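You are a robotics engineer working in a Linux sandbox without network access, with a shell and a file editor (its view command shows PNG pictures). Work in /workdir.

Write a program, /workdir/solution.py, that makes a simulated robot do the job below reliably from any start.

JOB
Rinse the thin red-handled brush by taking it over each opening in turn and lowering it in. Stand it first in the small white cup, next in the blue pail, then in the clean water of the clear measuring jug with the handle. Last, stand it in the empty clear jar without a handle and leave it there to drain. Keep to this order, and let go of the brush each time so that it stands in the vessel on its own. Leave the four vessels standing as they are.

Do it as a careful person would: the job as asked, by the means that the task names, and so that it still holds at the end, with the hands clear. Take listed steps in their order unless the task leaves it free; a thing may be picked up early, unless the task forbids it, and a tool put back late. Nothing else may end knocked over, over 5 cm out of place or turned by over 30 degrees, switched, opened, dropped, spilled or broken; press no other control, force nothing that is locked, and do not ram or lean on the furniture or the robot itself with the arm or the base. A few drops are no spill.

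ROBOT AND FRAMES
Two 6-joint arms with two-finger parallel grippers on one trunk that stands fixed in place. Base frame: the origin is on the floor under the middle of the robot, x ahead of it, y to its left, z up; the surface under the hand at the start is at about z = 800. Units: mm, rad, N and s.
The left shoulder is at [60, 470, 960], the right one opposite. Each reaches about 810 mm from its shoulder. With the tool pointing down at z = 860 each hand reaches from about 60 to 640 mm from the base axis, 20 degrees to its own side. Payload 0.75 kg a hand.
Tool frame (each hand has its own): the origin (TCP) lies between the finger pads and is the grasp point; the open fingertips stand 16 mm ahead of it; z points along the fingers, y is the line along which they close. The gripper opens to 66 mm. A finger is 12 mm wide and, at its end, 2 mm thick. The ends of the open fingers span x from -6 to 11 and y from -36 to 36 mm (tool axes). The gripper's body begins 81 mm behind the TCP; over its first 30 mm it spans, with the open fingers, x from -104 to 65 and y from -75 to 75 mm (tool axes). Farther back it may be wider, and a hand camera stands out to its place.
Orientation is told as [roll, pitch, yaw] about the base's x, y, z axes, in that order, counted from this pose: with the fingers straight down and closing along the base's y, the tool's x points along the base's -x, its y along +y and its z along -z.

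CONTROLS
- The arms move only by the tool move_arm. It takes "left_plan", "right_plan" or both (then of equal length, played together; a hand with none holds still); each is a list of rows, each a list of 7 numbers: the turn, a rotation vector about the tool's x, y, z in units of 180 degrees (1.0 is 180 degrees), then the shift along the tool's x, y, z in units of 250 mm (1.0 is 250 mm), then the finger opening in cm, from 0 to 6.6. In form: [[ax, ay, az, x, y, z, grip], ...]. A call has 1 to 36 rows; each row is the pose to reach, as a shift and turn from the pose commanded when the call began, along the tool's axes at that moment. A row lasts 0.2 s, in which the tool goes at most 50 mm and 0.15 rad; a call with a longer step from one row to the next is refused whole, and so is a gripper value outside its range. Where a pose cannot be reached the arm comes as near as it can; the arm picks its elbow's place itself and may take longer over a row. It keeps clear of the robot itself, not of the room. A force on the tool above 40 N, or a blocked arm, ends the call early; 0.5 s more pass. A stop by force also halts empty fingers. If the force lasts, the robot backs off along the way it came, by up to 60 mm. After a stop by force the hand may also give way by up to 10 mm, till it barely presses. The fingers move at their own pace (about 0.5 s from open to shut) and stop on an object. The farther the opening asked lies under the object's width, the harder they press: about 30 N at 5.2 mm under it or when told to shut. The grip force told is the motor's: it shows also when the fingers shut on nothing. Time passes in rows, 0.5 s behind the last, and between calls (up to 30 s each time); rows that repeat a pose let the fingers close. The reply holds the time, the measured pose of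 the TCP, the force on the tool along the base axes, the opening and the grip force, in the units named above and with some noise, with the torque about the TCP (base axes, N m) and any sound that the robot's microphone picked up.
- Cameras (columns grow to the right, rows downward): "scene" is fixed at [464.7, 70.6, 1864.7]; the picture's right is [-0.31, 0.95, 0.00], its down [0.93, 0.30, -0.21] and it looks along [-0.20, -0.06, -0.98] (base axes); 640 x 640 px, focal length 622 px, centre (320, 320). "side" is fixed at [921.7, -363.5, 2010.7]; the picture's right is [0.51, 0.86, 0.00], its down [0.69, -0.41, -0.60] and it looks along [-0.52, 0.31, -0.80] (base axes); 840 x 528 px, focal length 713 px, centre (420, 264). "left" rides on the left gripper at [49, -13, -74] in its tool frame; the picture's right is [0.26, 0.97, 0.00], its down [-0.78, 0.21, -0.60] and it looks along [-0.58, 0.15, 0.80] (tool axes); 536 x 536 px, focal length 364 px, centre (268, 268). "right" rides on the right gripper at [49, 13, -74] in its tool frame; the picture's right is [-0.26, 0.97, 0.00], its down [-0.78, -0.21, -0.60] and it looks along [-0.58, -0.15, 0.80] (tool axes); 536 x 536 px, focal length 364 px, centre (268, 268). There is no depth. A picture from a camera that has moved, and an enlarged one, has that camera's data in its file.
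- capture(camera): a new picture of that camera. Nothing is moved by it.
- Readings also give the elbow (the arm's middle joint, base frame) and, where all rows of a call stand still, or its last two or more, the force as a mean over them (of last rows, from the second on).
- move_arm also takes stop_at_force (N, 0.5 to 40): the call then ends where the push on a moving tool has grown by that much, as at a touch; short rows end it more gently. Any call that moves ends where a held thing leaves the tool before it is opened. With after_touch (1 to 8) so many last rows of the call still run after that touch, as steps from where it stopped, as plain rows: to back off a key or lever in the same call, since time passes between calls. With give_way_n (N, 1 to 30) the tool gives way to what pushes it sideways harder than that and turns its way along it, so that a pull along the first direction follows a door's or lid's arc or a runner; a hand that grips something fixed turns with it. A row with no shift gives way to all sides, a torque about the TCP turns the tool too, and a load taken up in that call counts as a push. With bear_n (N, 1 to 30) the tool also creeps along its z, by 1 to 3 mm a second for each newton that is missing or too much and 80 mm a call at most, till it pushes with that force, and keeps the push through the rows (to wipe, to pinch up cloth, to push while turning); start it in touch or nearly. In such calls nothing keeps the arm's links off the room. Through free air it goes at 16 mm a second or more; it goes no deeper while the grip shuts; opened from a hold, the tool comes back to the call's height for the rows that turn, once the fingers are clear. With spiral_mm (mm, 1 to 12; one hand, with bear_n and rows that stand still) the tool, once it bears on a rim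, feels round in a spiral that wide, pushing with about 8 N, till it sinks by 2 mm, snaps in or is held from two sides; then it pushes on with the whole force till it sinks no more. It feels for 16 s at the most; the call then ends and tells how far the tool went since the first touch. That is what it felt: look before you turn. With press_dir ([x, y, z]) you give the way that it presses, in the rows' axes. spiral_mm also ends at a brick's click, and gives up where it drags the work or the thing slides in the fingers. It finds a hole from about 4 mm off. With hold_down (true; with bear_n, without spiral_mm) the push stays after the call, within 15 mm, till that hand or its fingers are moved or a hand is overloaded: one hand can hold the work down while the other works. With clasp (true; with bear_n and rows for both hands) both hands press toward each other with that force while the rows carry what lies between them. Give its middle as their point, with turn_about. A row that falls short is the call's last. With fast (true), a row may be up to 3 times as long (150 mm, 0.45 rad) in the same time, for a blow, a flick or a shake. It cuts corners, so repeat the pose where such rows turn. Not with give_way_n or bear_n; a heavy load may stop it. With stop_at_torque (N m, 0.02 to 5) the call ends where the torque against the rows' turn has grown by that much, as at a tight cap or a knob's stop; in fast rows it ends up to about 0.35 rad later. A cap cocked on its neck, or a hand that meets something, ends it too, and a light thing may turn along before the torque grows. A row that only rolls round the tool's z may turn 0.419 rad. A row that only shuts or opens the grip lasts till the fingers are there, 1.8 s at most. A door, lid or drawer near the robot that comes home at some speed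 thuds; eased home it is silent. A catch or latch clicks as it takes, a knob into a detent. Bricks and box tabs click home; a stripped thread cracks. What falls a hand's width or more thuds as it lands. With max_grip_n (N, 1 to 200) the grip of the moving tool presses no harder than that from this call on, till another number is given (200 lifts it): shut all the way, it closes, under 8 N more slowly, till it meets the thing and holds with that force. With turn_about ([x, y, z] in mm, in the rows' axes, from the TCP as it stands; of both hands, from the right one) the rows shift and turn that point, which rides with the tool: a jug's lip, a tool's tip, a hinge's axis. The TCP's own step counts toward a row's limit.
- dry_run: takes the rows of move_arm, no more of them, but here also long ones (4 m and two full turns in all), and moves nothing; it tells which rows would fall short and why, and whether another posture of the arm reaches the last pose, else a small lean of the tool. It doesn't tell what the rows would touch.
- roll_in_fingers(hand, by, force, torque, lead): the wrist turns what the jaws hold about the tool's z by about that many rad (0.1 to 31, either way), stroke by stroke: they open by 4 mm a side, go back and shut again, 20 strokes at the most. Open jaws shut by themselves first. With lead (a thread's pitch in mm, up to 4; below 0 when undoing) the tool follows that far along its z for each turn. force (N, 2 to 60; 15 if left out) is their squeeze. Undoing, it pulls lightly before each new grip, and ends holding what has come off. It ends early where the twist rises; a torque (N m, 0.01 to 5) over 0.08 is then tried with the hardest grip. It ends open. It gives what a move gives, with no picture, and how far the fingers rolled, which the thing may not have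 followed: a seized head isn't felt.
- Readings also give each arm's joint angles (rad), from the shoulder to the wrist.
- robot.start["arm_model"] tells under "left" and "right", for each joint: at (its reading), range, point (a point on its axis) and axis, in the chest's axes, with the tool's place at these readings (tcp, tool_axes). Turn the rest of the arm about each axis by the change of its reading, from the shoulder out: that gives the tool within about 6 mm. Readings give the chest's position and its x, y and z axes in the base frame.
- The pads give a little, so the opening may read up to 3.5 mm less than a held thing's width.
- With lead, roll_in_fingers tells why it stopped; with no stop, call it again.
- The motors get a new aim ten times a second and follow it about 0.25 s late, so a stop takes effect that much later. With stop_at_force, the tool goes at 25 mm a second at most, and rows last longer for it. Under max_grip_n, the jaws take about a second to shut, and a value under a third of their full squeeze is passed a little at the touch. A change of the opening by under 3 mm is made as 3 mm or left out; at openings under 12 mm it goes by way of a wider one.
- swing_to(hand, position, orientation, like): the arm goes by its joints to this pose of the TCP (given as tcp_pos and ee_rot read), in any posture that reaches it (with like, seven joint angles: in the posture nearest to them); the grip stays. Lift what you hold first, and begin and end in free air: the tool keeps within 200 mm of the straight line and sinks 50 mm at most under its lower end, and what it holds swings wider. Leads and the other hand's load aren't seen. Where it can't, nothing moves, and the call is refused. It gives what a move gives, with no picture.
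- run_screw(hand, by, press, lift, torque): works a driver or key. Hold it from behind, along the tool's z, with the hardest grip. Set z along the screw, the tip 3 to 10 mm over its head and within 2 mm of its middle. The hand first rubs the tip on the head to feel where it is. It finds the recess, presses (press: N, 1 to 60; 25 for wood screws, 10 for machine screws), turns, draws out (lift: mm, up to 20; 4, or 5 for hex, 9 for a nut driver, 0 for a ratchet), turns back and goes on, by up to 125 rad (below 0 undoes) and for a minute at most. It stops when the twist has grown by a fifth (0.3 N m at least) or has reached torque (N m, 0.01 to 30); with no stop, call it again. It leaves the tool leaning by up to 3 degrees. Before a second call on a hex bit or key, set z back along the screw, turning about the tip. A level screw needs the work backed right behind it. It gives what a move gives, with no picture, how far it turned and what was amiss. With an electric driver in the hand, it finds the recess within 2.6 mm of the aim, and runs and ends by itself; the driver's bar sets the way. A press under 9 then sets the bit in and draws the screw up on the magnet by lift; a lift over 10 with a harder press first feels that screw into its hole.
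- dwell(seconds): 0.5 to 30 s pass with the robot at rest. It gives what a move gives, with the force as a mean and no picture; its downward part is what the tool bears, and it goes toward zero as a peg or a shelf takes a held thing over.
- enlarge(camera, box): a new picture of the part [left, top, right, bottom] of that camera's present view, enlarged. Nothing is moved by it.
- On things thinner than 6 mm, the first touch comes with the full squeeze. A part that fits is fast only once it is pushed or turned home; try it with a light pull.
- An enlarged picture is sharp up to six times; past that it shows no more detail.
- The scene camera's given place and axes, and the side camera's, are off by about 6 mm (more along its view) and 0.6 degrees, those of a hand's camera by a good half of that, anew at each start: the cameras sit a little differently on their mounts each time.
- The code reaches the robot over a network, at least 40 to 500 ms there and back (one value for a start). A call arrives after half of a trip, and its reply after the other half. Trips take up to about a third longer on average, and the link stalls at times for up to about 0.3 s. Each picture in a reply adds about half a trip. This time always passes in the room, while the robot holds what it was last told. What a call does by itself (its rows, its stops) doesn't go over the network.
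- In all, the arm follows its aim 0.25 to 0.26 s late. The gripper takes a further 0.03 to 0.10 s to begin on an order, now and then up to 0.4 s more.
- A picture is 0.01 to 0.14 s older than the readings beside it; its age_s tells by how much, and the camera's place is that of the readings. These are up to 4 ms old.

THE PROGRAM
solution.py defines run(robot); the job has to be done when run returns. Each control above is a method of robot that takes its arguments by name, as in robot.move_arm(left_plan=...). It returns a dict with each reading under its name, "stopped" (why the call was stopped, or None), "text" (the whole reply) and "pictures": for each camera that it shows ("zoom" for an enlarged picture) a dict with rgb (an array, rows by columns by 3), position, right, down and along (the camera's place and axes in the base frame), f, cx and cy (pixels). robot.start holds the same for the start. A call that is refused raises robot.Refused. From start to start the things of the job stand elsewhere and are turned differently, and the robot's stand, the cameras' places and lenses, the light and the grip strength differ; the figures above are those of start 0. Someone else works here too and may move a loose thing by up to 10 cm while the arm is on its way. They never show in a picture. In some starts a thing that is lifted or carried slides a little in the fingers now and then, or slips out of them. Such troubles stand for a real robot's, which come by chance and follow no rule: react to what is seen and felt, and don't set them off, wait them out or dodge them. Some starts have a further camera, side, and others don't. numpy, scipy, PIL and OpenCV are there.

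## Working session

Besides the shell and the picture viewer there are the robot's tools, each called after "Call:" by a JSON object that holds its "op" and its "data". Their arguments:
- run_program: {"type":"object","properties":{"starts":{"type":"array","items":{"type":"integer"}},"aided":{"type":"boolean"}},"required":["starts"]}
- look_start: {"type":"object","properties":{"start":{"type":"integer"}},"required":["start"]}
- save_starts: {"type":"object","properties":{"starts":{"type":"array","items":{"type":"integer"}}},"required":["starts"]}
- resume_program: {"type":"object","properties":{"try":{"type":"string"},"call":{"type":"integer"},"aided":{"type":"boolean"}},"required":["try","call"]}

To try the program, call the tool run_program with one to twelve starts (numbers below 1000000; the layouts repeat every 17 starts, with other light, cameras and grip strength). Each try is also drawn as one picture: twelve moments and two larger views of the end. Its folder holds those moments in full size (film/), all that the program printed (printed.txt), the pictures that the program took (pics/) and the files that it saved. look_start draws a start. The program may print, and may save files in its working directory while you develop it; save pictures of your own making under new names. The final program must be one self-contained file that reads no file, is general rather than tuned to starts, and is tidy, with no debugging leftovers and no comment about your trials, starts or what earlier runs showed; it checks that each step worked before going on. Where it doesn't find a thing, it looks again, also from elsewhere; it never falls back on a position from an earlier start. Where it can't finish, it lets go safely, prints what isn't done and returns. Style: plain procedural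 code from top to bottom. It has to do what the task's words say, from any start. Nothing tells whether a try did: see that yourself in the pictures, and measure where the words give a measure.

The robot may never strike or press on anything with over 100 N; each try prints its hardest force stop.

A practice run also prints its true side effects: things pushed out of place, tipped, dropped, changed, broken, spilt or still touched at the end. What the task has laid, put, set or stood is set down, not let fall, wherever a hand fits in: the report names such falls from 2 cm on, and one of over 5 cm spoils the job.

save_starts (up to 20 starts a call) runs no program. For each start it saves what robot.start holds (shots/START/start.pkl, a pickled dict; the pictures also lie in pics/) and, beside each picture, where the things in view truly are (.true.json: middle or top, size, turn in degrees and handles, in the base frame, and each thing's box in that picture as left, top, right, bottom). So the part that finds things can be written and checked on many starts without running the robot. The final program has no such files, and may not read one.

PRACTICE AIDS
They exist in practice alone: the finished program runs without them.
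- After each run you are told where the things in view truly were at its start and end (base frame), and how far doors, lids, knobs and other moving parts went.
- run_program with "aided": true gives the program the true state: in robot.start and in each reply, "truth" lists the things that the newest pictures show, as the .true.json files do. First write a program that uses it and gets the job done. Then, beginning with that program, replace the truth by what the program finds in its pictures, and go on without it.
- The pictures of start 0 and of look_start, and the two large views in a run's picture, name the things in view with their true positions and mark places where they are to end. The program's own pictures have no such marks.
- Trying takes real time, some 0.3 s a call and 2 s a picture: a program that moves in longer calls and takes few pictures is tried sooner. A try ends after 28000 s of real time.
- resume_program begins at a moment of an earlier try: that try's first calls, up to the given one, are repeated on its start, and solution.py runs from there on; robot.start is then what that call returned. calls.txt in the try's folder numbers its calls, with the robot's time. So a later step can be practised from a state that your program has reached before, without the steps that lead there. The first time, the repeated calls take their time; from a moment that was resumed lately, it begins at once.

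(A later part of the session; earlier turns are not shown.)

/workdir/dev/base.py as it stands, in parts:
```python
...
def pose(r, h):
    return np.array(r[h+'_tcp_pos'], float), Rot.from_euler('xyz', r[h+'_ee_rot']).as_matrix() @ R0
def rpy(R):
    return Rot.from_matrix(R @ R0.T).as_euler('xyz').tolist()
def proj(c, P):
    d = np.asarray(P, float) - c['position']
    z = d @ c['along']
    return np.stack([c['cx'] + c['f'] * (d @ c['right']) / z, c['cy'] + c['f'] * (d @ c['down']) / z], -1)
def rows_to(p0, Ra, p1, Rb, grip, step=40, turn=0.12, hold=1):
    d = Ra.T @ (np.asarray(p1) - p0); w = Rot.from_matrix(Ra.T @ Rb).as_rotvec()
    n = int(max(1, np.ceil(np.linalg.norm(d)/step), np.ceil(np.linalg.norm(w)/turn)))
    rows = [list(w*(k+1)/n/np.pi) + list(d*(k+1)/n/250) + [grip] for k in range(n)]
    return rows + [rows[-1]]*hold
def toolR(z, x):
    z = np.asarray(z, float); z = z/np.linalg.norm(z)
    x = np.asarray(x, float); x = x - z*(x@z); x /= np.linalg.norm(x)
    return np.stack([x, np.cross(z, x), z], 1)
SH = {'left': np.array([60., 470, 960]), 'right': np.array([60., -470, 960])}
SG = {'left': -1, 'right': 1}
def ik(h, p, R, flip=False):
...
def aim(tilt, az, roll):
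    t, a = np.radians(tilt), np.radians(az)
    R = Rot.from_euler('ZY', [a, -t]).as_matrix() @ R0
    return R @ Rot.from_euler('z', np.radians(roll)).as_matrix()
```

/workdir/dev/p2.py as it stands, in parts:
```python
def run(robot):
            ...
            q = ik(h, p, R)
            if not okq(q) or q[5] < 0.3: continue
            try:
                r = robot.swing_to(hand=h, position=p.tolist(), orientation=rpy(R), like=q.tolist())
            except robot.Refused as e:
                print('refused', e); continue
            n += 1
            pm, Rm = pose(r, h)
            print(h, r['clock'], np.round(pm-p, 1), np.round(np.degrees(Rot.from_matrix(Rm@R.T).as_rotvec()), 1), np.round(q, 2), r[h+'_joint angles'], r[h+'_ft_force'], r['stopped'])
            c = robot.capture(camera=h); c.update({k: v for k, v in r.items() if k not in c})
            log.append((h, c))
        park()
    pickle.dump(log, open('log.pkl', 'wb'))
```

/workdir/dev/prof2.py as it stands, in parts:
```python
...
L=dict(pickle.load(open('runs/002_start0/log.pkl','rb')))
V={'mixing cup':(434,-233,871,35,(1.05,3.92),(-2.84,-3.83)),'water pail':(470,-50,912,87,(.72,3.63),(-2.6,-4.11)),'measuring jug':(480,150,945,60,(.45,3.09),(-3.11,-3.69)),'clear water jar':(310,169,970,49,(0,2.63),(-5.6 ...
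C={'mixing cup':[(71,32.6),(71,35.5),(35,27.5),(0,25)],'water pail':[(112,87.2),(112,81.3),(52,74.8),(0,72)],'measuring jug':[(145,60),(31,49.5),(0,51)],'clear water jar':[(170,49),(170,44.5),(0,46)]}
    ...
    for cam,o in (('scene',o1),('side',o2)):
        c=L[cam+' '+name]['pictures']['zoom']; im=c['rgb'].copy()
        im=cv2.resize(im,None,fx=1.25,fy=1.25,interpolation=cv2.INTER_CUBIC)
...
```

View /workdir/dev/a.png

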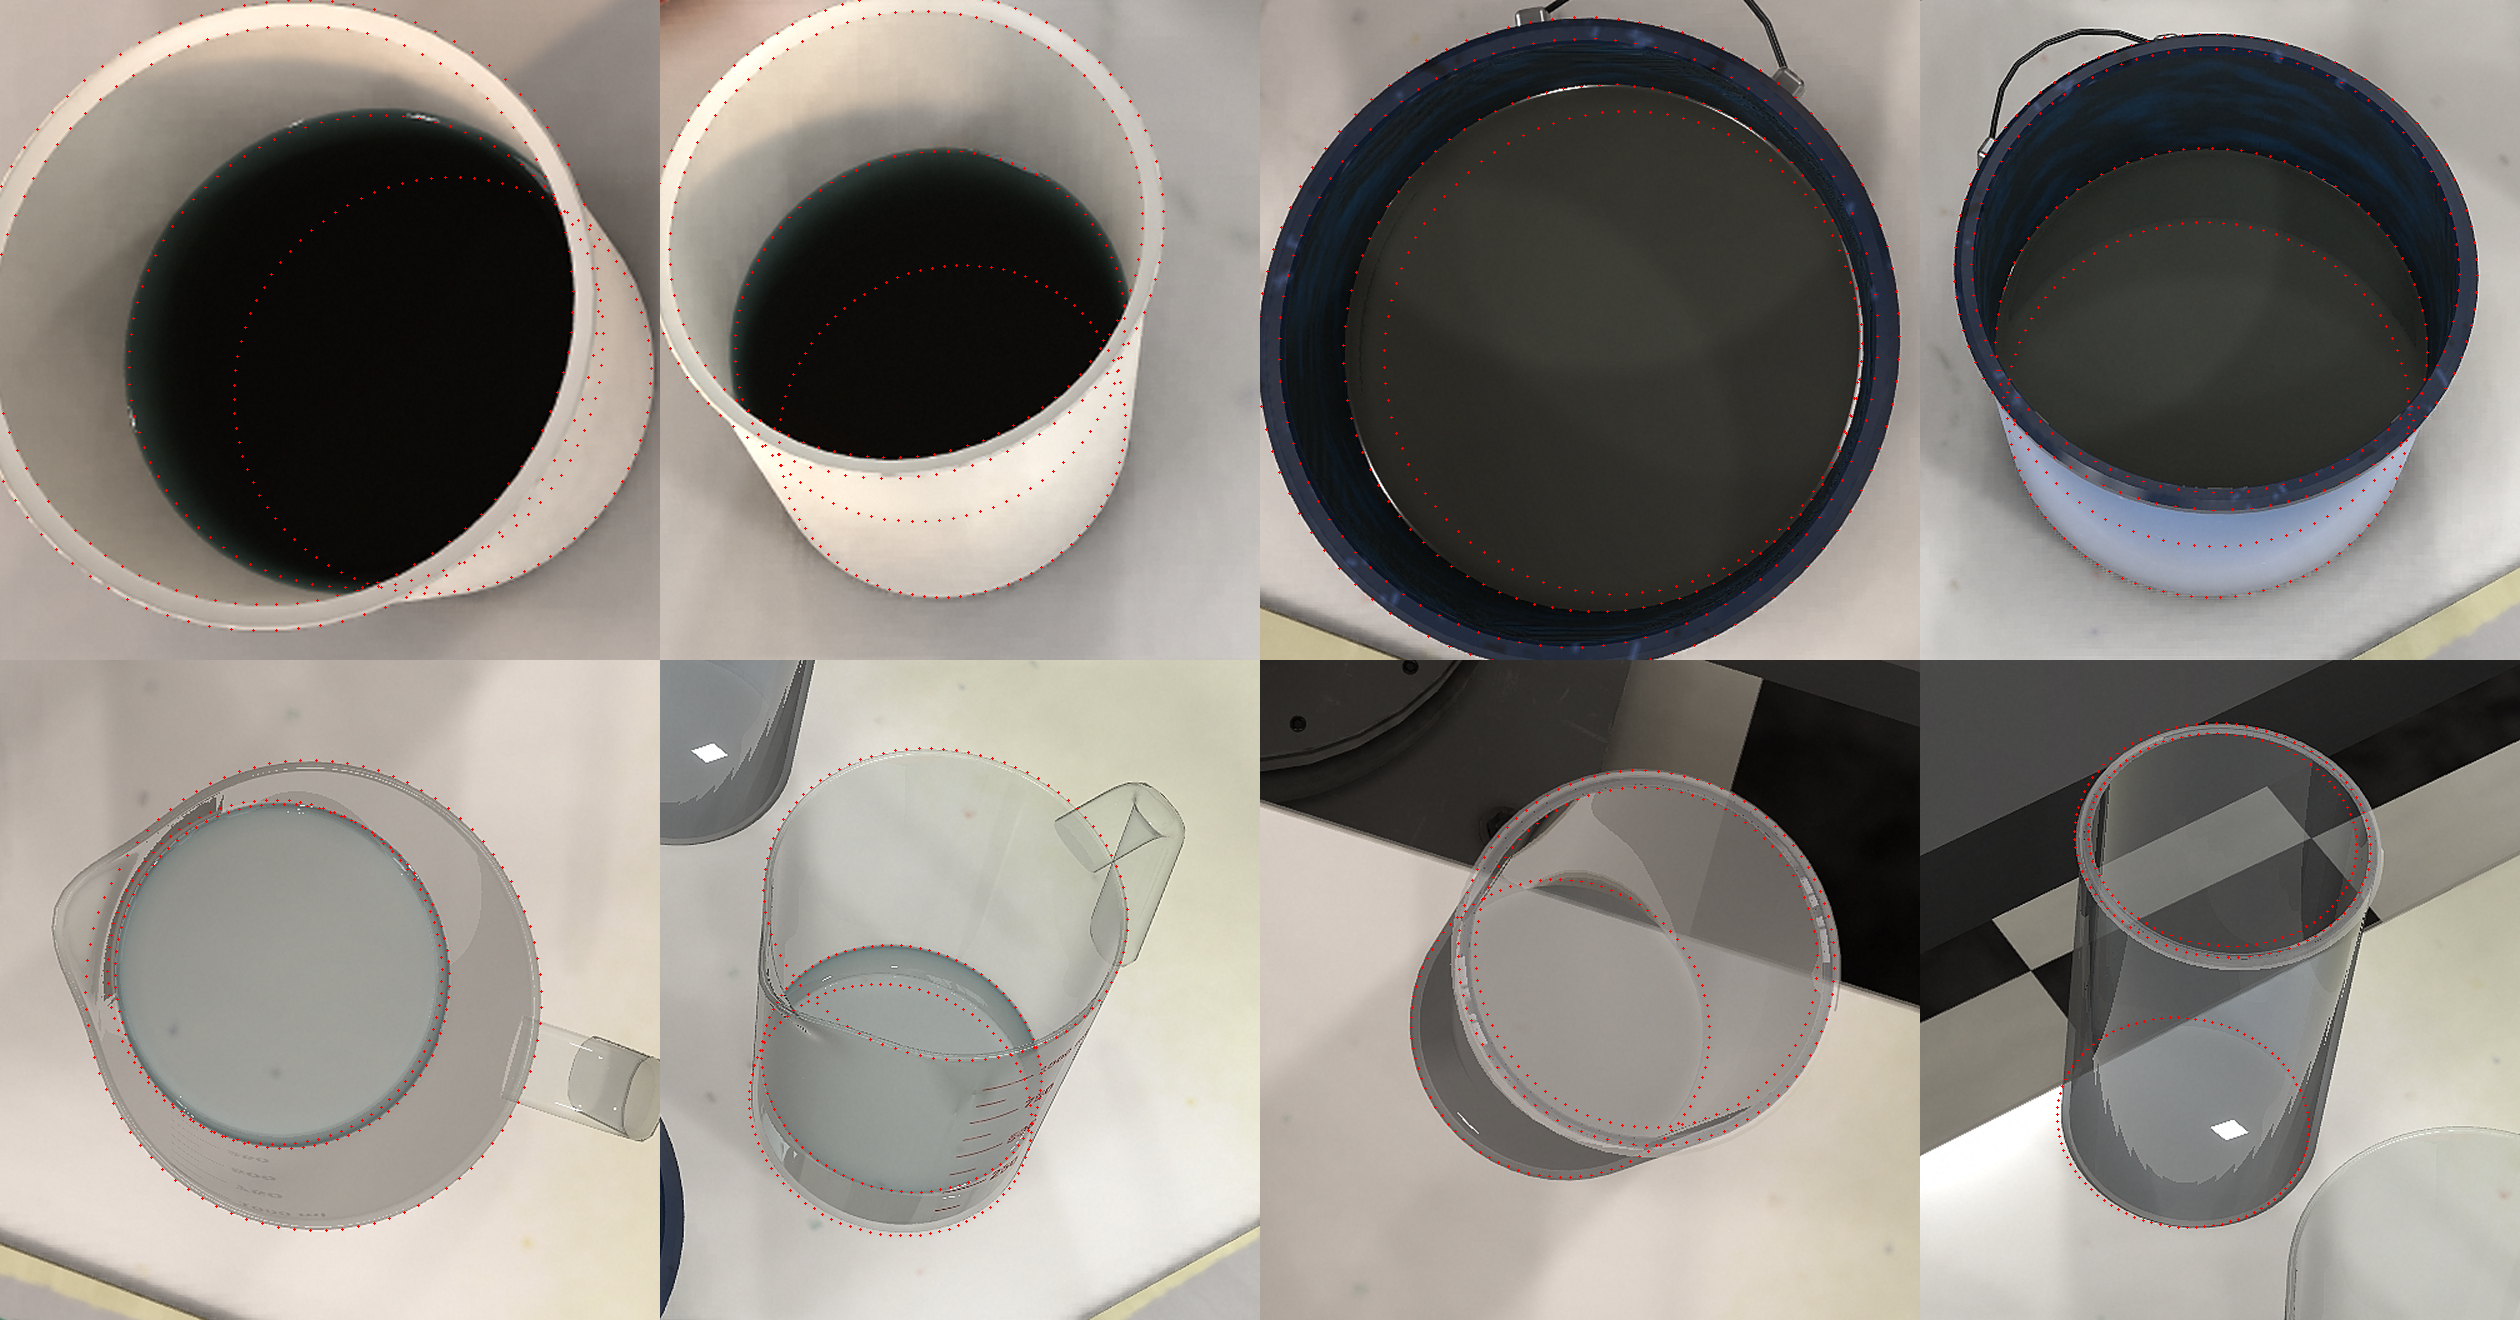

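```bash
cd /workdir; cat > dev/fit0.py <<'E'
import sys; sys.path.insert(0,'dev')
from base import *
import cv2
from scipy.spatial import cKDTree
from scipy.ndimage import maximum_filter
np.set_printoptions(precision=1,suppress=True,linewidth=200)
TZ=800
VS={'cup':dict(h=71,ri=32.6,ro=35.3,foot=25,water=(35,27.8),clear=False),
    'pail':dict(h=112,ri=81.3,ro=87.2,foot=72,water=(52,74.8),clear=False),
    'jug':dict(h=145,ri=58.5,ro=60,foot=49.5,water=(31,49.7),clear=True),
    'jar':dict(h=170,ri=44.5,ro=49.5,foot=46.5,water=None,clear=True)}
NM={'mixing cup':'cup','water pail':'pail','measuring jug':'jug','clear water jar':'jar'}
def truexy(truth):
    o={}
    for t in truth:
        if t['name'] in NM:
            c=np.array(t['centre'][:2]); a=np.radians(t['yaw'])
            if NM[t['name']]=='jug':
                d=np.array(t['handles'][0][:2])-c; c=c-15*d/np.linalg.norm(d)
            if NM[t['name']]=='pail': c=c+2*np.array([np.sin(a),-np.cos(a)])
            o[NM[t['name']]]=c
    return o
def camR(c): 
    M=np.stack([c['right'],c['down'],c['along']],1); u,_,vt=np.linalg.svd(M); return u@vt
def edgels(rgb,s=1.1):
    g=np.log(rgb.astype(np.float32)+25)
    g=cv2.GaussianBlur(g,(0,0),s)
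    gx=cv2.Sobel(g,cv2.CV_32F,1,0)/8; gy=cv2.Sobel(g,cv2.CV_32F,0,1)/8
    a=(gx*gx-gy*gy).mean(2); b=(2*gx*gy).mean(2); m=np.hypot(a,b)**.5
    th=np.arctan2(b,a)/2; nx,ny=np.cos(th),np.sin(th)
    H,W=m.shape; X,Y=np.meshgrid(np.arange(W,dtype=np.float32),np.arange(H,dtype=np.float32))
    m1=cv2.remap(m,X+nx,Y+ny,cv2.INTER_LINEAR); m0=cv2.remap(m,X-nx,Y-ny,cv2.INTER_LINEAR)
    noise=np.percentile(m,35)+3e-4
    k=(m>m1)&(m>=m0)&(m>2.5*noise); k[:3]=k[-3:]=False; k[:,:3]=k[:,-3:]=False
    o=(0.5*(m1-m0)/(2*m-m1-m0+1e-9))[k]
    n=np.stack([nx[k],ny[k]],1); u=np.stack([X[k],Y[k]],1)+.5+o[:,None]*n
    w=m[k]**2/(m[k]**2+(4*noise)**2)
    return u,n,w
def hidden(P,C,xy):
    hid=np.zeros(len(P),bool)
    for v,c in xy.items():
        S=VS[v]
        if S['clear']: continue
        zs=TZ+np.linspace(0,S['h'],12); rs=np.linspace(S['foot'],S['ri'],12)
        t=(zs[None]-P[:,2:])/(C[2]-P[:,2:])
        d=np.linalg.norm(P[:,None,:2]+t[...,None]*(C[:2]-P[:,:2])[:,None]-c,axis=2)
        up=t>0.004
        ins=(d<rs-1.0)&up; 
        hid|=ins.any(1)&~((d[:,-1]<S['ri']-1)&(np.linalg.norm(P[:,:2]-c,axis=1)<S['ri'])&(P[:,2]>TZ+5))
    return hid
def outline(v,c,C,step=4):
    S=VS[v]; P=[];T=[]
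    for z,r in [(S['h'],S['ri']),(S['h'],S['ro']),(0,S['foot'])]+([S['water']] if S['water'] else []):
        a=np.linspace(0,2*np.pi,int(2*np.pi*r/step),endpoint=False)
        P.append(np.stack([c[0]+r*np.cos(a),c[1]+r*np.sin(a),TZ+z+0*a],1)); T.append(np.stack([-np.sin(a),np.cos(a),0*a],1))
    return np.vstack(P),np.vstack(T)
def model(xy,C):
    o=[outline(v,c,C) for v,c in xy.items()]
    P=np.vstack([a for a,b in o]);T=np.vstack([b for a,b in o])
    k=~hidden(P,C,xy); return P[k],T[k]
def pj(c,C,R,P):
    d=(P-C)@R; return d[...,:2]/np.maximum(d[...,2:],1)*c['f']+[c['cx'],c['cy']]
def pjn(c,C,R,P,T):
    u=pj(c,C,R,P); t=pj(c,C,R,P+T*.1)-u; t/=np.linalg.norm(t,axis=-1,keepdims=True)+1e-12
    return u,np.stack([-t[...,1],t[...,0]],-1)
def field(E,shape,s,sc=1):
    u,n,w=E; H,W=shape[0]//sc,shape[1]//sc
    z=(n[:,0]+1j*n[:,1])**2; F=np.zeros((H+1,W+1,4),np.float32)
    np.add.at(F,((u[:,1]/sc).astype(int),(u[:,0]/sc).astype(int)),np.stack([z.real,z.imag,(z*z).real,(z*z).imag],1)*w[:,None])
    return cv2.GaussianBlur(F,(0,0),s/sc)*np.sqrt(2*np.pi)*s/sc/sc/2
def lookup(F,u,n,sc=1):
    z=(n[...,0]+1j*n[...,1])**2; z2=z*z
    i=(u/sc).astype(int); ok=(u[...,0]>=0)&(u[...,1]>=0)&(i[...,0]<F.shape[1])&(i[...,1]<F.shape[0])
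    f=F[np.where(ok,i[...,1],0),np.where(ok,i[...,0],0)]
    return ok*(f[...,0]*z.real+f[...,1]*z.imag+f[...,2]*z2.real+f[...,3]*z2.imag)
def icp(c,E,tree,C0,R0_,C,R,P,T,sp,sr,scales=(6,4,3,2,1.5,1,1,.7,.7)):
    eu,en,ew=E
    for s in scales:
        u,n=pjn(c,C,R,P,T); z=(n[:,0]+1j*n[:,1])**2
        d,j=tree.query(np.c_[u,6*z.real,6*z.imag])
        r=((eu[j]-u)*n).sum(1); w=ew[j]/(1+(r/s)**2)**2*(d<3*s+3)*(np.abs((en[j]*n).sum(1))>.94)
        J=np.zeros((len(P),6))
        for k in range(3):
            e=np.eye(3)[k]
            J[:,k]=((pj(c,C+e*.1,R,P)-u)*n).sum(1)/.1
            J[:,3+k]=((pj(c,C,Rot.from_rotvec(e*1e-4).as_matrix()@R,P)-u)*n).sum(1)/1e-4
        x=np.r_[C-C0,Rot.from_matrix(R@R0_.T).as_rotvec()]; L=np.diag([sp**-2]*3+[sr**-2]*3)
        w=w/(s*s*4)
        Hs=J.T@(J*w[:,None])+L
        dx=np.linalg.solve(Hs,J.T@(w*r)-L@x)
        C=C+dx[:3]; R=Rot.from_rotvec(dx[3:]).as_matrix()@R
    return C,R,(w*s*s*4).sum(),np.sqrt(np.diag(np.linalg.inv(Hs)))
def register(c,xy,span=9,sp=8,sr=.08):
    E=edgels(c['rgb']); eu,en,ew=E; z=(en[:,0]+1j*en[:,1])**2
    tree=cKDTree(np.c_[eu,6*z.real,6*z.imag])
    C0=np.array(c['position']); Rc=camR(c); P,T=model(xy,C0)
    u=pj(c,C0,Rc,P); H,W=c['rgb'].shape[:2]; k=(u>-60).all(1)&(u<[W+60,H+60]).all(1)&((P-C0)@Rc[:,2]>30); P,T=P[k],T[k]
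    F=field(E,(H,W),3)
    g=np.radians(np.arange(-span,span+.1,.6)); gr=np.radians(np.arange(-6,6.1,2))*span/9
    W3=np.stack(np.meshgrid(g,g,gr,indexing='ij'),-1); Rs=Rc@Rot.from_rotvec(W3.reshape(-1,3)).as_matrix()
    q=slice(None,None,max(1,len(P)//200))
    S=np.concatenate([lookup(F,*pjn(c,C0,Rs[i:i+1000],P[q],T[q])).sum(1) for i in range(0,len(Rs),1000)]).reshape(W3.shape[:3])
    pk=np.flatnonzero(S==maximum_filter(S,3)); pk=pk[np.argsort(-S.ravel()[pk])[:6]]
    res=[icp(c,E,tree,C0,Rc,C0,Rs[i],P,T,sp,sr) for i in pk]
    return max(res,key=lambda r:r[2]),P
def draw(c,C,R,P):
    im=c['rgb'].copy()
    for p in pj(c,C,R,P): 
        if abs(p).max()<2000: cv2.circle(im,(int(p[0]),int(p[1])),1,(255,255,0),-1)
    return im
if __name__=='__main__':
    out=[]
    for run in sys.argv[1:]:
        L=pickle.load(open(f'runs/{run}/log.pkl','rb')); xy=truexy(L[0][1]['truth']); tiles=[]
        for h,r in L[1:]:
            c=r['pictures'][h]; t0=time.time()
            (C,R,sc,sd),P=register(c,xy,*((2.4,6,.01) if h=='scene' else ()))
            D=R@camR(c).T; w=Rot.from_matrix(D).as_rotvec()
            if h=='scene': print('scene',C-c['position'],np.degrees(w),sc); continue
            p,Rt=pose(r,h); pt=C+D@(p-c['position'])
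            print(h,'dp',pt-p,'tool',Rt.T@(pt-p),'w',np.degrees(w),'tool',np.degrees(Rt.T@w),'sc %d'%sc,'sd',sd[:3].max().round(1),np.degrees(sd[3:]).max().round(1),np.round(r[h+'_joint angles'],1))
            out.append((run,h,r[h+'_joint angles'],p,Rt,pt,D@Rt,sc,sd,r[h+'_ft_force']))
            tiles.append(draw(c,C,R,P))
        cv2.imwrite(f'dev/{run}.png',cv2.resize(np.vstack([np.hstack(tiles[i:i+6]) for i in range(0,24,6)]),None,fx=.62,fy=.62,interpolation=cv2.INTER_AREA)[...,::-1])
    pickle.dump(out,open('dev/err.pkl','wb'))
E
time python3 dev/fit0.py 003_start0 003_start3 003_start8
```

```text
scene [-2.3  0.6  1.6] [-0.2 -0.1 -0.2] 575.0437495968881
right dp [ 4.2 -6.3 -7.3] tool [-1.6 -6.5  8.1] w [-0.8 -0.3 -1.9] tool [ 1.2 -0.   1.8] sc 181 sd 1.2 0.2 [ 1.   0.1  0.   1.5 -0.2  1.5  0.8]
right dp [-3.1  0.4 -4.7] tool [-3.2 -3.8  2.6] w [ 0.3  2.3 -0.5] tool [ 1.3 -0.4  1.9] sc 170 sd 1.0 0.2 [ 0.4 -0.3  0.   1.9  0.6  0.9  2. ]
right dp [ 1.3  5.9 -3.2] tool [-1.7 -4.1  5.3] w [-0.   2.2 -1.5] tool [-1.1 -1.2  2.1] sc 242 sd 0.8 0.1 [ 0.4  0.   0.   1.5  0.2  1.2 -2.4]
right dp [ 5.5  3.2 -1.7] tool [-0.6 -5.3  3.8] w [-0.3  1.  -2.3] tool [-1.6  0.6  1.9] sc 273 sd 0.7 0.1 [ 0.8 -0.   0.   1.6 -0.3  1.3 -1.3]
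right dp [ 0.9 -3.8 -4.2] tool [ 1.9 -3.6  4. ] w [-0.5  0.3 -1.3] tool [0.2 0.5 1.3] sc 164 sd 1.1 0.2 [ 0.6  0.1  0.   1.3  0.1  1.6 -0.1]
right dp [ 3.  -0.1 -3.8] tool [-0.9 -2.   4.3] w [-0.7  0.5 -2.2] tool [0.5 1.1 2.1] sc 234 sd 0.8 0.2 [ 0.7 -0.2  0.   1.8 -0.   1.3 -0.2]
right dp [-4.5 -2.8 -2.8] tool [-3.3 -4.7  1.8] w [-0.8  1.1 -2. ] tool [ 0.4 -0.8  2.3] sc 163 sd 1.9 0.3 [0.6 0.5 0.  0.6 0.3 1.8 2.2]
right dp [ 3.8 -3.3 -5.1] tool [-0.3 -5.5  4.5] w [ 0.1  1.3 -1.9] tool [-0.3  0.7  2.1] sc 171 sd 1.0 0.2 [ 0.6 -0.2  0.   1.9  0.1  1.3  0. ]
right dp [-0.7  1.2 -3.4] tool [-0.1 -1.5  3.4] w [-0.2  2.4 -1. ] tool [0.4 1.  2.4] sc 190 sd 0.9 0.2 [ 0.1 -0.1  0.   1.9  0.8  1.4  0.3]
right dp [ 2.   0.4 -5.5] tool [-1.3 -1.7  5.4] w [-0.1 -0.  -2.5] tool [-1.2  0.   2.3] sc 309 sd 0.7 0.1 [ 0.9  0.6  0.   0.7 -0.5  1.9 -1.7]
right dp [ 2.4  0.6 -5.3] tool [-1.3 -1.6  5.4] w [-0.8  0.5 -2.3] tool [0.1 1.  2.3] sc 289 sd 0.7 0.1 [ 0.6  0.   0.   1.5  0.   1.6 -0.4]
right dp [ 1.   2.5 -1.9] tool [-2.4 -0.4  2.1] w [-1.4  1.3 -1.6] tool [-0.3  1.1  2.2] sc 261 sd 1.0 0.2 [ 0.2  0.4  0.   1.   0.3  1.9 -0.7]
left dp [-2.5 -0.4  1.7] tool [ 2.6 -0.6 -1.5] w [ 1.1 -1.7 -1.6] tool [-0.6 -0.4  2.5] sc 201 sd 0.5 0.1 [ 0.8 -0.3  0.   2.   0.5  0.8  1. ]
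left dp [1.2 4.  2.4] tool [ 3.7 -0.2 -3.1] w [ 1.5 -1.2 -1.7] tool [-0.   1.2  2.2] sc 166 sd 0.7 0.1 [ 0.6  0.1  0.   1.4  0.1  1.3 -1.6]
left dp [-3.3 -1.6  0.6] tool [ 3.  -1.1 -1.8] w [ 1.3 -1.2 -2. ] tool [-0.4 -1.4  2.3] sc 167 sd 1.2 0.1 [ 1.4  0.5  0.   0.9 -0.4  1.8  1.4]
left dp [-0.5 -1.7  3.9] tool [ 2.8 -2.  -2.6] w [ 0.9 -1.6 -2.3] tool [0.5 0.5 2.8] sc 141 sd 0.7 0.1 [ 1.2  0.   0.   1.7 -0.5  0.8  2.8]
left dp [-0.7  2.8 -0.6] tool [ 2.6 -1.2 -0.7] w [ 1.4 -1.7 -1.4] tool [-1.   0.5  2.3] sc 192 sd 0.5 0.1 [ 0.8 -0.4  0.   2.1 -0.2  0.9 -0.8]
left dp [-1.5 -0.6  4.1] tool [ 0.6 -2.2 -3.8] w [ 0.9 -1.4 -1.7] tool [-0.2 -0.7  2.3] sc 213 sd 0.6 0.1 [ 1.1 -0.2  0.   1.9 -0.1  1.   1.3]
left dp [-1.6  3.   4. ] tool [ 2.9 -1.  -4.4] w [ 1.  -1.1 -1.4] tool [-1.1  0.8  1.5] sc 177 sd 0.6 0.1 [ 0.7  0.3  0.   1.1  0.1  1.7 -0.7]
left dp [-3.4  4.7 -1.3] tool [ 5.9 -0.8  0.2] w [ 0.7 -1.7 -1.5] tool [-1.5  0.1  1.8] sc 210 sd 0.5 0.1 [ 0.6  0.1  0.   1.4  0.2  1.6 -0.5]
left dp [1.6 1.1 4.9] tool [ 3.7 -1.3 -3.4] w [ 1.2 -1.6 -1.5] tool [0.5 1.  2.2] sc 288 sd 0.8 0.1 [ 1.   0.2  0.   1.2 -0.3  1.3 -2.4]
left dp [-1.8 -0.4  4.9] tool [ 0.4 -1.8 -4.9] w [ 1.1 -0.8 -1. ] tool [-1.2  0.1  1.2] sc 170 sd 0.6 0.1 [0.8 0.2 0.  1.3 0.  1.5 0.2]
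left dp [-0.8  2.7  3.8] tool [ 2.1 -0.4 -4.3] w [ 1.2 -1.  -1.4] tool [-0.9  1.   1.6] sc 165 sd 0.5 0.1 [ 0.7  0.2  0.   1.3  0.1  1.5 -0.8]
left dp [0.2 5.2 0.4] tool [ 4.8 -0.6 -2.1] w [ 1.  -0.9 -1.7] tool [-0.1  1.   1.9] sc 163 sd 0.5 0.1 [ 0.5  0.1  0.   1.5  0.3  1.3 -1.3]
scene [3.7 2.  2.7] [-0.5  0.3 -0.1] 405.9911547926782
right dp [2.4 2.5 0.7] tool [-2.9  2.  -0.3] w [-1.1  0.4 -0.4] tool [1.  0.6 0.2] sc 151 sd 1.0 0.2 [ 1.1  0.2  0.   1.3 -0.2  1.6  0.9]
right dp [ 2.4  0.6 -0.6] tool [0.2 2.  1.6] w [-0.4 -0.   0.8] tool [ 0.5 -0.2 -0.7] sc 241 sd 0.9 0.2 [ 0.6 -0.2  0.   1.8  0.5  0.9  2.1]
right dp [-0.3  0.1  0.3] tool [-0.3 -0.1 -0.4] w [-1.6 -0.1  0.4] tool [-1.4  0.4 -0.9] sc 243 sd 0.8 0.1 [ 0.5  0.1  0.   1.4  0.2  1.2 -2.3]
right dp [-0.3 -0.6  0.9] tool [ 0.6  0.2 -0.9] w [-2.  -0.2 -0.1] tool [-0.8  1.7 -0.8] sc 212 sd 0.8 0.1 [ 0.9  0.1  0.   1.4 -0.3  1.4 -1.2]
right dp [0.3 2.3 0.7] tool [-1.7  1.6 -0.6] w [-1.4  0.7 -0.3] tool [0.7 1.4 0.4] sc 152 sd 1.1 0.2 [0.7 0.3 0.  1.2 0.1 1.7 0. ]
right dp [-2.7 -1.1 -0.2] tool [ 2.5  1.4 -0.4] w [-1.5  0.5  1.4] tool [ 0.2  1.3 -1.6] sc 156 sd 0.8 0.2 [ 0.8 -0.1  0.   1.7 -0.1  1.3 -0.1]
right dp [-0.2  0.7 -2. ] tool [0.3 0.5 2. ] w [-1.4  0.6  0.8] tool [ 0.7  1.3 -0.8] sc 165 sd 1.0 0.2 [ 0.7 -0.1  0.   1.8  0.1  1.3  0.2]
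right dp [0.9 3.2 2.6] tool [0.5 4.2 0.1] w [-0.4  0.1  1.7] tool [ 0.9  1.  -1.1] sc 131 sd 1.0 0.2 [ 0.3 -0.1  0.   1.8  0.8  1.3  0.4]
right dp [1.2 0.7 2.5] tool [-1.5 -0.7 -2.4] w [-1.3  1.4  0.2] tool [-0.5  1.9 -0.2] sc 199 sd 0.8 0.1 [ 0.7  0.1  0.   1.4  0.   1.6 -0.3]
right dp [-0.1  0.   2.2] tool [-0.2  0.9 -2. ] w [-0.9  1.3  1. ] tool [-0.8  1.7 -0.4] sc 200 sd 0.9 0.2 [ 0.3  0.4  0.   0.9  0.4  1.9 -0.6]
right dp [4.1 1.3 1. ] tool [-2.8  3.5  0.3] w [-0.7  0.2  0.1] tool [ 0.7 -0.1 -0.2] sc 124 sd 1.0 0.2 [ 1.1  0.1  0.   1.5 -0.1  1.3  1.7]
right dp [ 1.8 -0.  -0.6] tool [-1.   1.4  0.8] w [-0.6 -0.1  0.2] tool [ 0.2 -0.6 -0.3] sc 179 sd 0.8 0.2 [ 1.   0.6  0.   0.6 -0.   1.8  1.9]
left dp [ 0.3  3.2 -2.7] tool [-0.3  4.   1.3] w [ 2.9 -1.3 -1.4] tool [-2.2 -0.8  2.5] sc 154 sd 0.5 0.1 [ 1.  -0.3  0.   2.  -0.   1.1  1.2]
left dp [-0.3  1.5  2. ] tool [ 1.4  0.  -2.1] w [ 2.5 -0.1 -2. ] tool [-0.4  2.5  2.1] sc 211 sd 0.5 0.1 [ 0.6  0.2  0.   1.3  0.1  1.6 -0.8]
left dp [-0.6  1.5 -0.8] tool [1.8 0.2 0.4] w [ 2.2  0.1 -2.1] tool [-0.5  2.2  2. ] sc 222 sd 0.5 0.1 [ 0.5  0.   0.   1.5  0.2  1.6 -0.6]
left dp [ 1.8  3.6 -1.9] tool [-0.6 -4.1  1.6] w [ 2.9 -0.5 -0.7] tool [ 2.  -0.5  2.2] sc 272 sd 0.7 0.1 [ 0.9  0.   0.   1.4 -0.3  1.2 -2.5]
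left dp [ 1.9  1.7 -1.1] tool [-0.2  2.6  0.9] w [ 2.4 -0.2 -1.7] tool [-1.8  1.5  1.8] sc 174 sd 0.4 0.1 [0.8 0.1 0.  1.5 0.1 1.5 0.1]
left dp [-2.1  1.7  1.4] tool [ 1.6 -1.8 -1.8] w [ 2.6 -0.4 -2.1] tool [-0.3  2.4  2.3] sc 202 sd 0.6 0.1 [ 0.6  0.1  0.   1.4  0.1  1.5 -0.9]
left dp [-1.6  2.7 -1.9] tool [ 2.9 -2.2  0.7] w [ 1.8 -0.2 -2.6] tool [1.  1.4 2.6] sc 194 sd 0.5 0.1 [ 0.3  0.1  0.   1.5  0.3  1.4 -1.4]
left dp [4.6 5.2 1.1] tool [-3.8  5.8 -1.5] w [ 1.8  0.3 -1.6] tool [-1.7  0.7  1.6] sc 193 sd 0.5 0.1 [0.9 0.3 0.  1.  0.1 1.8 0.7]
left dp [ 2.4  4.1 -0.4] tool [ 4.2 -1.1  1.9] w [ 2.4  0.1 -1.2] tool [1.  1.4 2. ] sc 252 sd 0.7 0.1 [ 1.   0.4  0.   0.9 -0.4  1.8 -1.4]
left dp [1.1 2.2 0.9] tool [ 0.9 -2.4 -0.6] w [ 3.2 -0.2 -1. ] tool [ 2.4 -0.7  2.3] sc 242 sd 0.8 0.1 [ 0.9  0.2  0.   1.  -0.3  1.5 -2.5]
left dp [ 1.   3.7 -0. ] tool [ 0.3  3.8 -0.2] w [ 2.1 -0.3 -2. ] tool [-2.1  0.6  2. ] sc 143 sd 0.5 0.1 [0.8 0.2 0.  1.2 0.1 1.7 0.5]
left dp [ 0.5  3.2 -1. ] tool [2.2 2.5 0.6] w [ 2.8 -0.8 -2.2] tool [-2.   1.5  2.6] sc 209 sd 0.4 0.1 [ 0.8 -0.1  0.   1.6  0.   1.4 -0.1]
scene [3.2 4.9 4. ] [-0.4 -0.6  0.3] 508.5325902870952
right dp [-0.2  5.1  3.3] tool [-1.3  4.8 -3.4] w [-0.4 -1.6 -2. ] tool [ 1.  -1.4  1.9] sc 142 sd 1.1 0.1 [ 1.1  0.2  0.   1.3 -0.2  1.5  0.9]
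right dp [-1.  -1.8 -0.9] tool [-2.  -0.6 -0.9] w [-0.2 -0.  -0.9] tool [-0.7 -0.3  0.6] sc 234 sd 0.9 0.2 [ 0.6 -0.2  0.   1.8  0.5  0.9  2.1]
right dp [-1.1 -0.1  2.3] tool [-0.6 -0.6 -2.4] w [-0.3 -0.6 -1.7] tool [-0.3  1.3  1.2] sc 270 sd 0.7 0.1 [ 0.5  0.1  0.   1.4  0.2  1.2 -2.3]
right dp [-3.7  2.5  1.5] tool [-3.5  1.1 -2.9] w [ 0.1 -2.1 -1.2] tool [1.6 1.5 1.2] sc 282 sd 0.6 0.1 [ 0.9  0.1  0.   1.4 -0.3  1.4 -1.2]
right dp [-4.   0.5 -1.5] tool [2.7 2.9 1.6] w [-0.9 -2.4 -1.5] tool [ 2.2 -1.3  1.4] sc 156 sd 1.1 0.2 [0.7 0.3 0.  1.2 0.1 1.7 0. ]
right dp [-0.5 -1.3 -1. ] tool [ 1.5 -0.3  0.8] w [-0.1 -1.7 -1. ] tool [ 1.6 -0.9  0.8] sc 172 sd 0.9 0.2 [ 0.8 -0.1  0.   1.7 -0.1  1.3 -0.1]
right dp [-1.7 -0.1 -2.5] tool [2.1 0.6 2.2] w [-0.7 -1.9 -1.1] tool [ 1.8 -1.3  0.6] sc 170 sd 1.0 0.2 [ 0.7 -0.1  0.   1.8  0.1  1.3  0.2]
right dp [-1.9  1.9  2.6] tool [ 2.9  2.3 -0.4] w [-2.1  0.5 -1.5] tool [ 1.7 -1.3  1.7] sc 186 sd 0.9 0.2 [ 0.3 -0.1  0.   1.8  0.8  1.3  0.4]
right dp [ 0.3 -1.3 -1.4] tool [ 1.1 -0.9  1.3] w [-0.5 -1.2 -0.9] tool [ 1.4 -0.2  0.8] sc 141 sd 1.1 0.2 [ 0.7  0.1  0.   1.4  0.   1.6 -0.3]
right dp [ 3.   0.  -0.3] tool [-1.5 -2.5 -0.5] w [-1.4  0.4 -2.1] tool [0.6 0.6 2.4] sc 182 sd 1.0 0.2 [ 0.3  0.4  0.   0.9  0.4  1.9 -0.6]
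right dp [0.5 3.8 2.5] tool [ 1.4  4.1 -1.5] w [-0.2 -1.  -1.7] tool [-0.2 -1.4  1.4] sc 150 sd 0.9 0.2 [ 1.1  0.1  0.   1.5 -0.1  1.3  1.7]
right dp [-0.1  3.5 -0.6] tool [2.9 1.7 0.9] w [-0.6 -1.5 -2.2] tool [-0.9 -1.6  2. ] sc 191 sd 0.8 0.2 [ 1.   0.6  0.   0.6 -0.   1.8  1.9]
left dp [-4.6  0.2  0.1] tool [ 4.4  0.5 -1.4] w [-3.   1.4  2.2] tool [ 2.1  0.6 -3.3] sc 177 sd 0.5 0.1 [ 1.  -0.4  0.   2.  -0.   1.1  1.2]
left dp [-0.9  2.6  4.6] tool [ 2.2 -0.3 -4.9] w [-1.   0.3  2. ] tool [ 0.2 -0.9 -2.1] sc 253 sd 0.5 0.1 [ 0.6  0.2  0.   1.3  0.1  1.6 -0.8]
left dp [1.  4.3 4.2] tool [ 2.5  2.3 -5.1] w [-1.   0.8  1.9] tool [ 0.8 -0.8 -2. ] sc 191 sd 0.5 0.1 [ 0.5  0.   0.   1.5  0.2  1.6 -0.6]
left dp [0.8 0.3 3.4] tool [ 2.5 -0.4 -2.4] w [-2.8  0.3  1.5] tool [-1.4  0.7 -2.7] sc 270 sd 1.0 0.1 [ 0.9  0.   0.   1.4 -0.3  1.2 -2.5]
left dp [-2.3  1.3  2.6] tool [ 2.2 -0.6 -2.9] w [-1.5  0.7  1.9] tool [ 1.3 -0.6 -2. ] sc 168 sd 0.5 0.1 [0.8 0.1 0.  1.4 0.1 1.5 0.1]
left dp [-1.2  3.2  5.9] tool [ 2.2 -0.5 -6.4] w [-0.9  0.3  2.1] tool [-0.  -0.8 -2.1] sc 229 sd 0.5 0.1 [ 0.6  0.1  0.   1.4  0.1  1.5 -0.9]
left dp [-1.7  3.5  1.4] tool [ 2.5 -2.  -2.6] w [-1.2 -0.3  2.2] tool [-1.2 -0.9 -2. ] sc 205 sd 0.5 0.1 [ 0.3  0.1  0.   1.5  0.3  1.4 -1.4]
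left dp [-4.3  2.6  2.7] tool [ 4.7  1.8 -2.7] w [-1.8  0.8  1.6] tool [ 1.9  0.4 -1.6] sc 195 sd 0.5 0.1 [0.9 0.3 0.  1.  0.1 1.8 0.7]
left dp [-0.5  2.   5.4] tool [ 3.1 -0.8 -4.8] w [-1.6 -0.4  1.6] tool [-0.6 -0.6 -2.1] sc 289 sd 0.6 0.1 [ 1.   0.4  0.   0.9 -0.4  1.8 -1.4]
left dp [ 0.4 -0.1  4.5] tool [ 2.5  0.1 -3.7] w [-2.4  0.1  1.9] tool [-1.2  0.6 -2.7] sc 299 sd 0.8 0.1 [ 0.9  0.2  0.   1.  -0.3  1.5 -2.5]
left dp [-3.8  0.9  2.3] tool [ 3.8 -0.6 -2.3] w [-1.2  0.7  1.8] tool [ 1.3  0.1 -1.8] sc 176 sd 0.4 0.1 [0.8 0.2 0.  1.2 0.  1.7 0.5]
left dp [-2.2  4.3  2.7] tool [ 4.   1.3 -3.6] w [-1.8  0.8  1.7] tool [ 1.4 -0.8 -2. ] sc 189 sd 0.4 0.1 [ 0.8 -0.1  0.   1.6  0.   1.4 -0.1]
real	0m55.298s
user	0m54.150s
sys	0m1.902s
```

View /workdir/dev/003_start0.png

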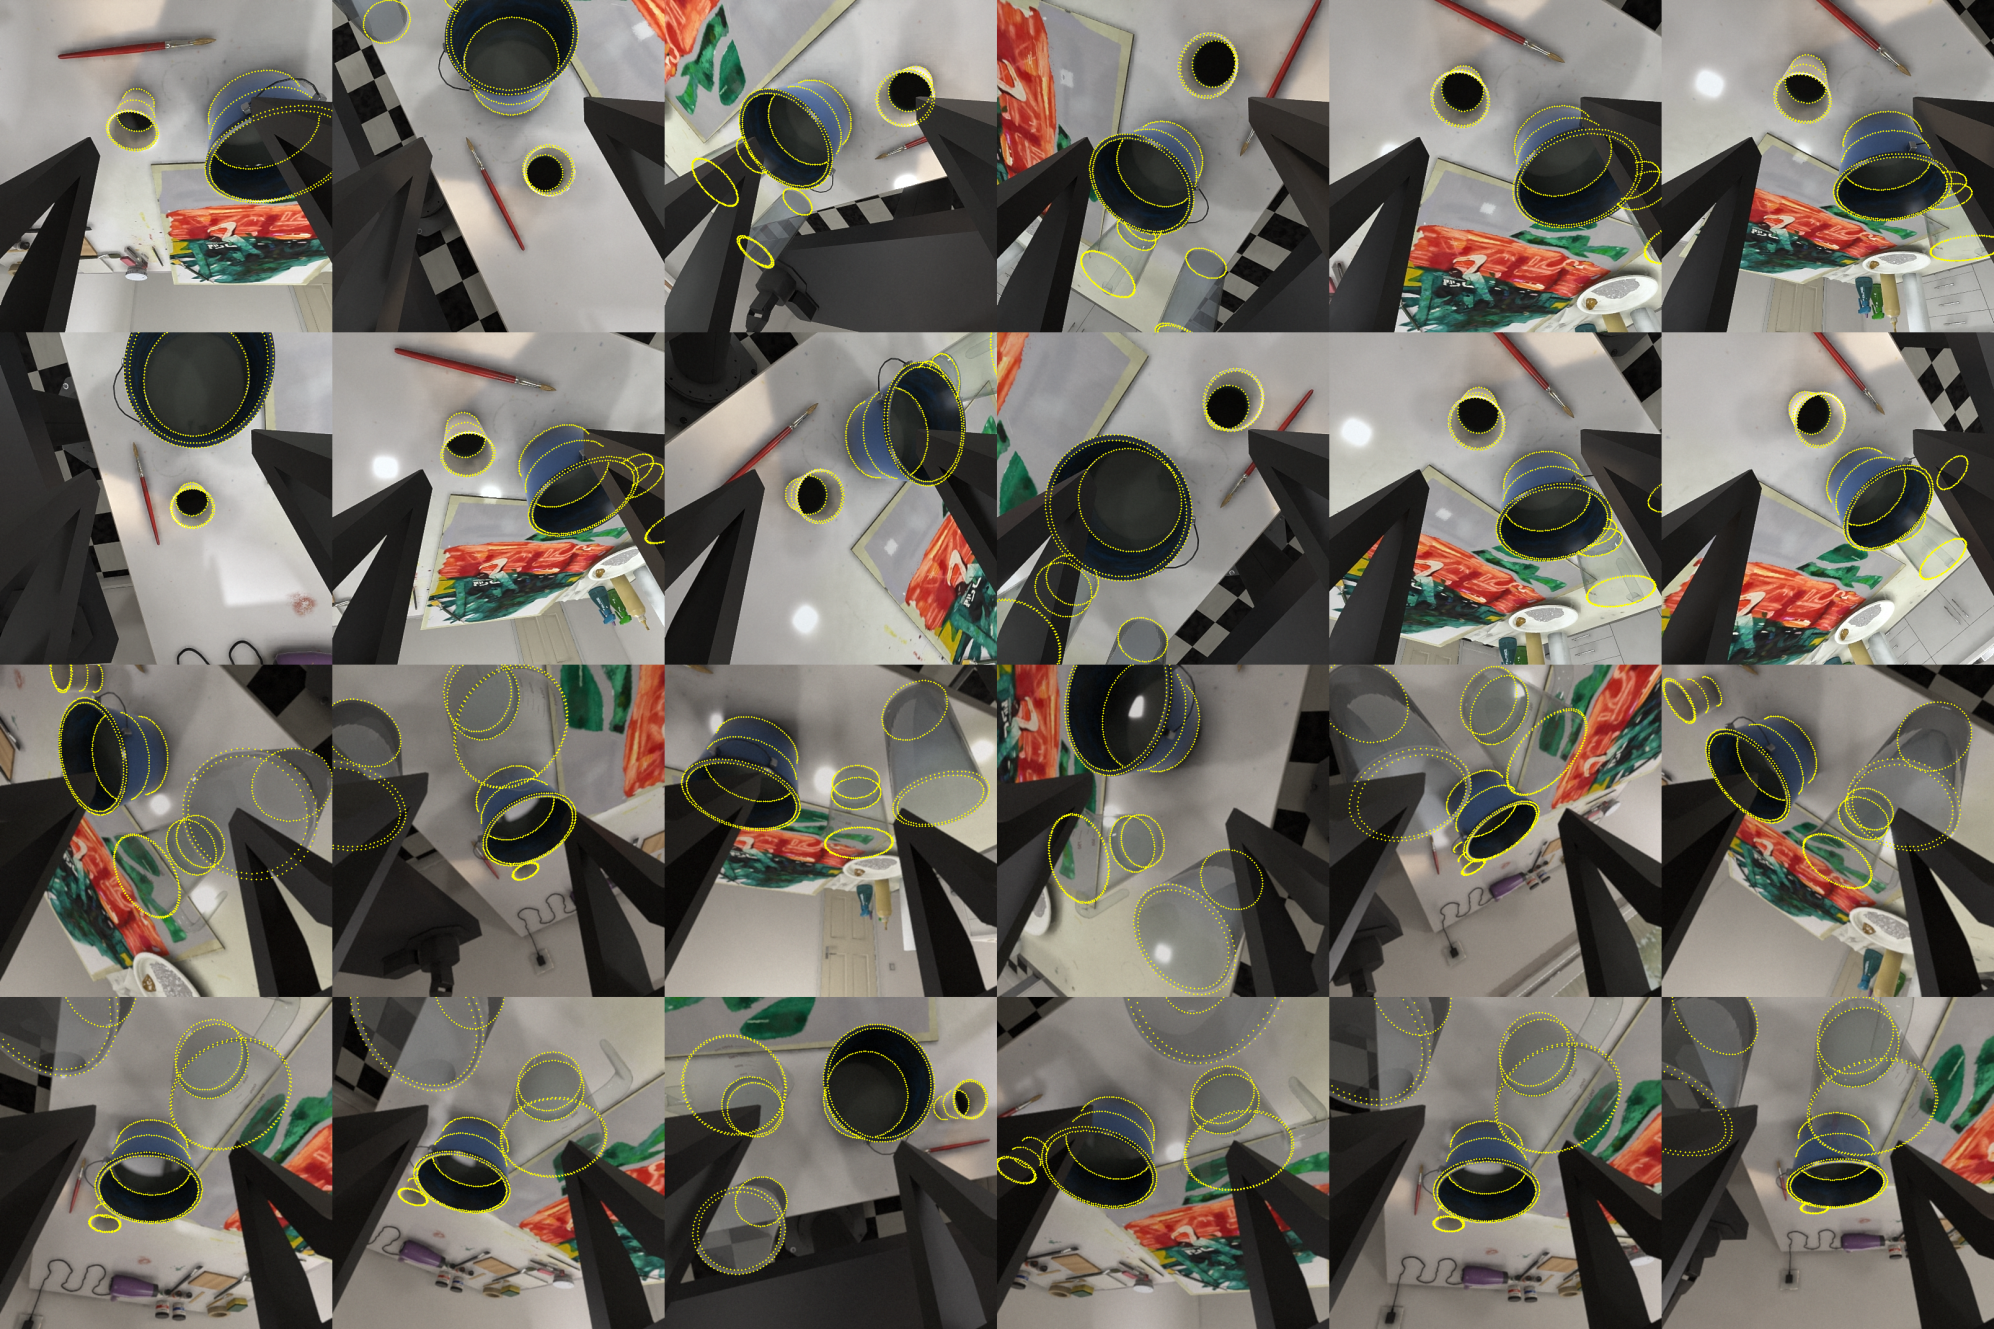

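```bash
cd /workdir; cat >> dev/base.py <<'E'
def fk(h, q):
    s = SG[h]
    A = Rot.from_euler('ZY', [s*q[0], q[1]]).as_matrix(); B = A @ Rot.from_euler('Y', q[3]).as_matrix()
    R = B @ Rot.from_euler('ZYZ', [s*q[4], q[5], s*q[6]]).as_matrix()
    return SH[h] + A @ [59.6, 0, 300] + B[:, 2]*300 + R[:, 2]*199.7, R
E
cat > dev/p3.py <<'E'
def run(robot):
    log = []
    r = robot.start
    log.append(('start', r))
    def snap(tag, cam, r, box=None):
        c = robot.capture(camera=cam) if box is None else robot.enlarge(camera=cam, box=[int(b) for b in box])
        c.update({k: v for k, v in r.items() if k not in c}); log.append((tag, c)); return c
    for h, y in (('left', 480), ('right', -480)):
        r = robot.swing_to(hand=h, position=[300, y, 1150], orientation=[0, 0, 0])
    sc = snap('scene', 'scene', r)['pictures']['scene']
    u = proj(sc, [350, -220, 805]); snap('brush', 'scene', r, [u[0]-62, u[1]-62, u[0]+62, u[1]+62])
    # finger pictures against the table
    for h in ('right', 'left'):
        R = aim(20, 180, 0) if 0 else aim(-10, 0, 0)
        r = robot.swing_to(hand=h, position=[400, 520*-SG[h], 950], orientation=rpy(aim(-20, 0, 0)))
        for g in (6.6, 4.5, 3.0, 1.5, 0):
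            r = robot.move_arm(**{h+'_plan': [[0]*6+[g]]})
            print(h, g, r[h+'_gripper_width'], r[h+'_finger_force'], r['clock'])
            snap('fing_'+h, h, r)
        r = robot.move_arm(**{h+'_plan': [[0]*6+[6.6]]})
        r = robot.swing_to(hand=h, position=[300, 480*-SG[h], 1150], orientation=[0, 0, 0])
    # outside views of the gripper
    for roll in (0, 90):
        p = np.array([430, 0, 1150.]); z = np.cross(sc['position']-p, [1, 0, 0]); z /= np.linalg.norm(z)
        R = toolR(z, sc['position']-p) @ Rot.from_euler('z', np.radians(roll)).as_matrix()
        for rr in (0, 180):
            R2 = R @ Rot.from_euler('z', np.radians(rr)).as_matrix()
            try: r = robot.swing_to(hand='right', position=p.tolist(), orientation=rpy(R2))
            except robot.Refused as e: print(e); continue
            u = proj(sc, p - 100*z); snap('grip', 'scene', r, [u[0]-130, u[1]-130, u[0]+130, u[1]+130])
    # joint lag
    rng = np.random.default_rng(0); lag = []
    for h in ('right',):
      for base in range(4):
        R = aim(rng.uniform(10, 50), 45*SG[h]+rng.uniform(-50, 50), rng.choice([0, 150]))
        p = np.array([rng.uniform(350, 480), -SG[h]*rng.uniform(0, 250), 1080]); q = ik(h, p, R)
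        r = robot.swing_to(hand=h, position=p.tolist(), orientation=rpy(R), like=q.tolist())
        lag.append((q, r[h+'_joint angles'], r[h+'_tcp_pos'], r[h+'_ee_rot']))
        for k in range(14):
            q2 = q + rng.normal(size=7)*rng.choice([0.006, 0.015, 0.04]); q2[2] = 0
            r = robot.move_arm(**{h+'_plan': rows_to(*fk(h, q), *fk(h, q2), 6.6, step=15)})
            q = q2; lag.append((q, r[h+'_joint angles'], r[h+'_tcp_pos'], r[h+'_ee_rot']))
            if k % 5 == 4:
                r = robot.dwell(seconds=1); lag.append((q, r[h+'_joint angles'], r[h+'_tcp_pos'], r[h+'_ee_rot']))
    log.append(('lag', lag))
    pickle.dump(log, open('log.pkl', 'wb'))
E
cat dev/base.py dev/p3.py > solution.py
```

```text
(no output)
```

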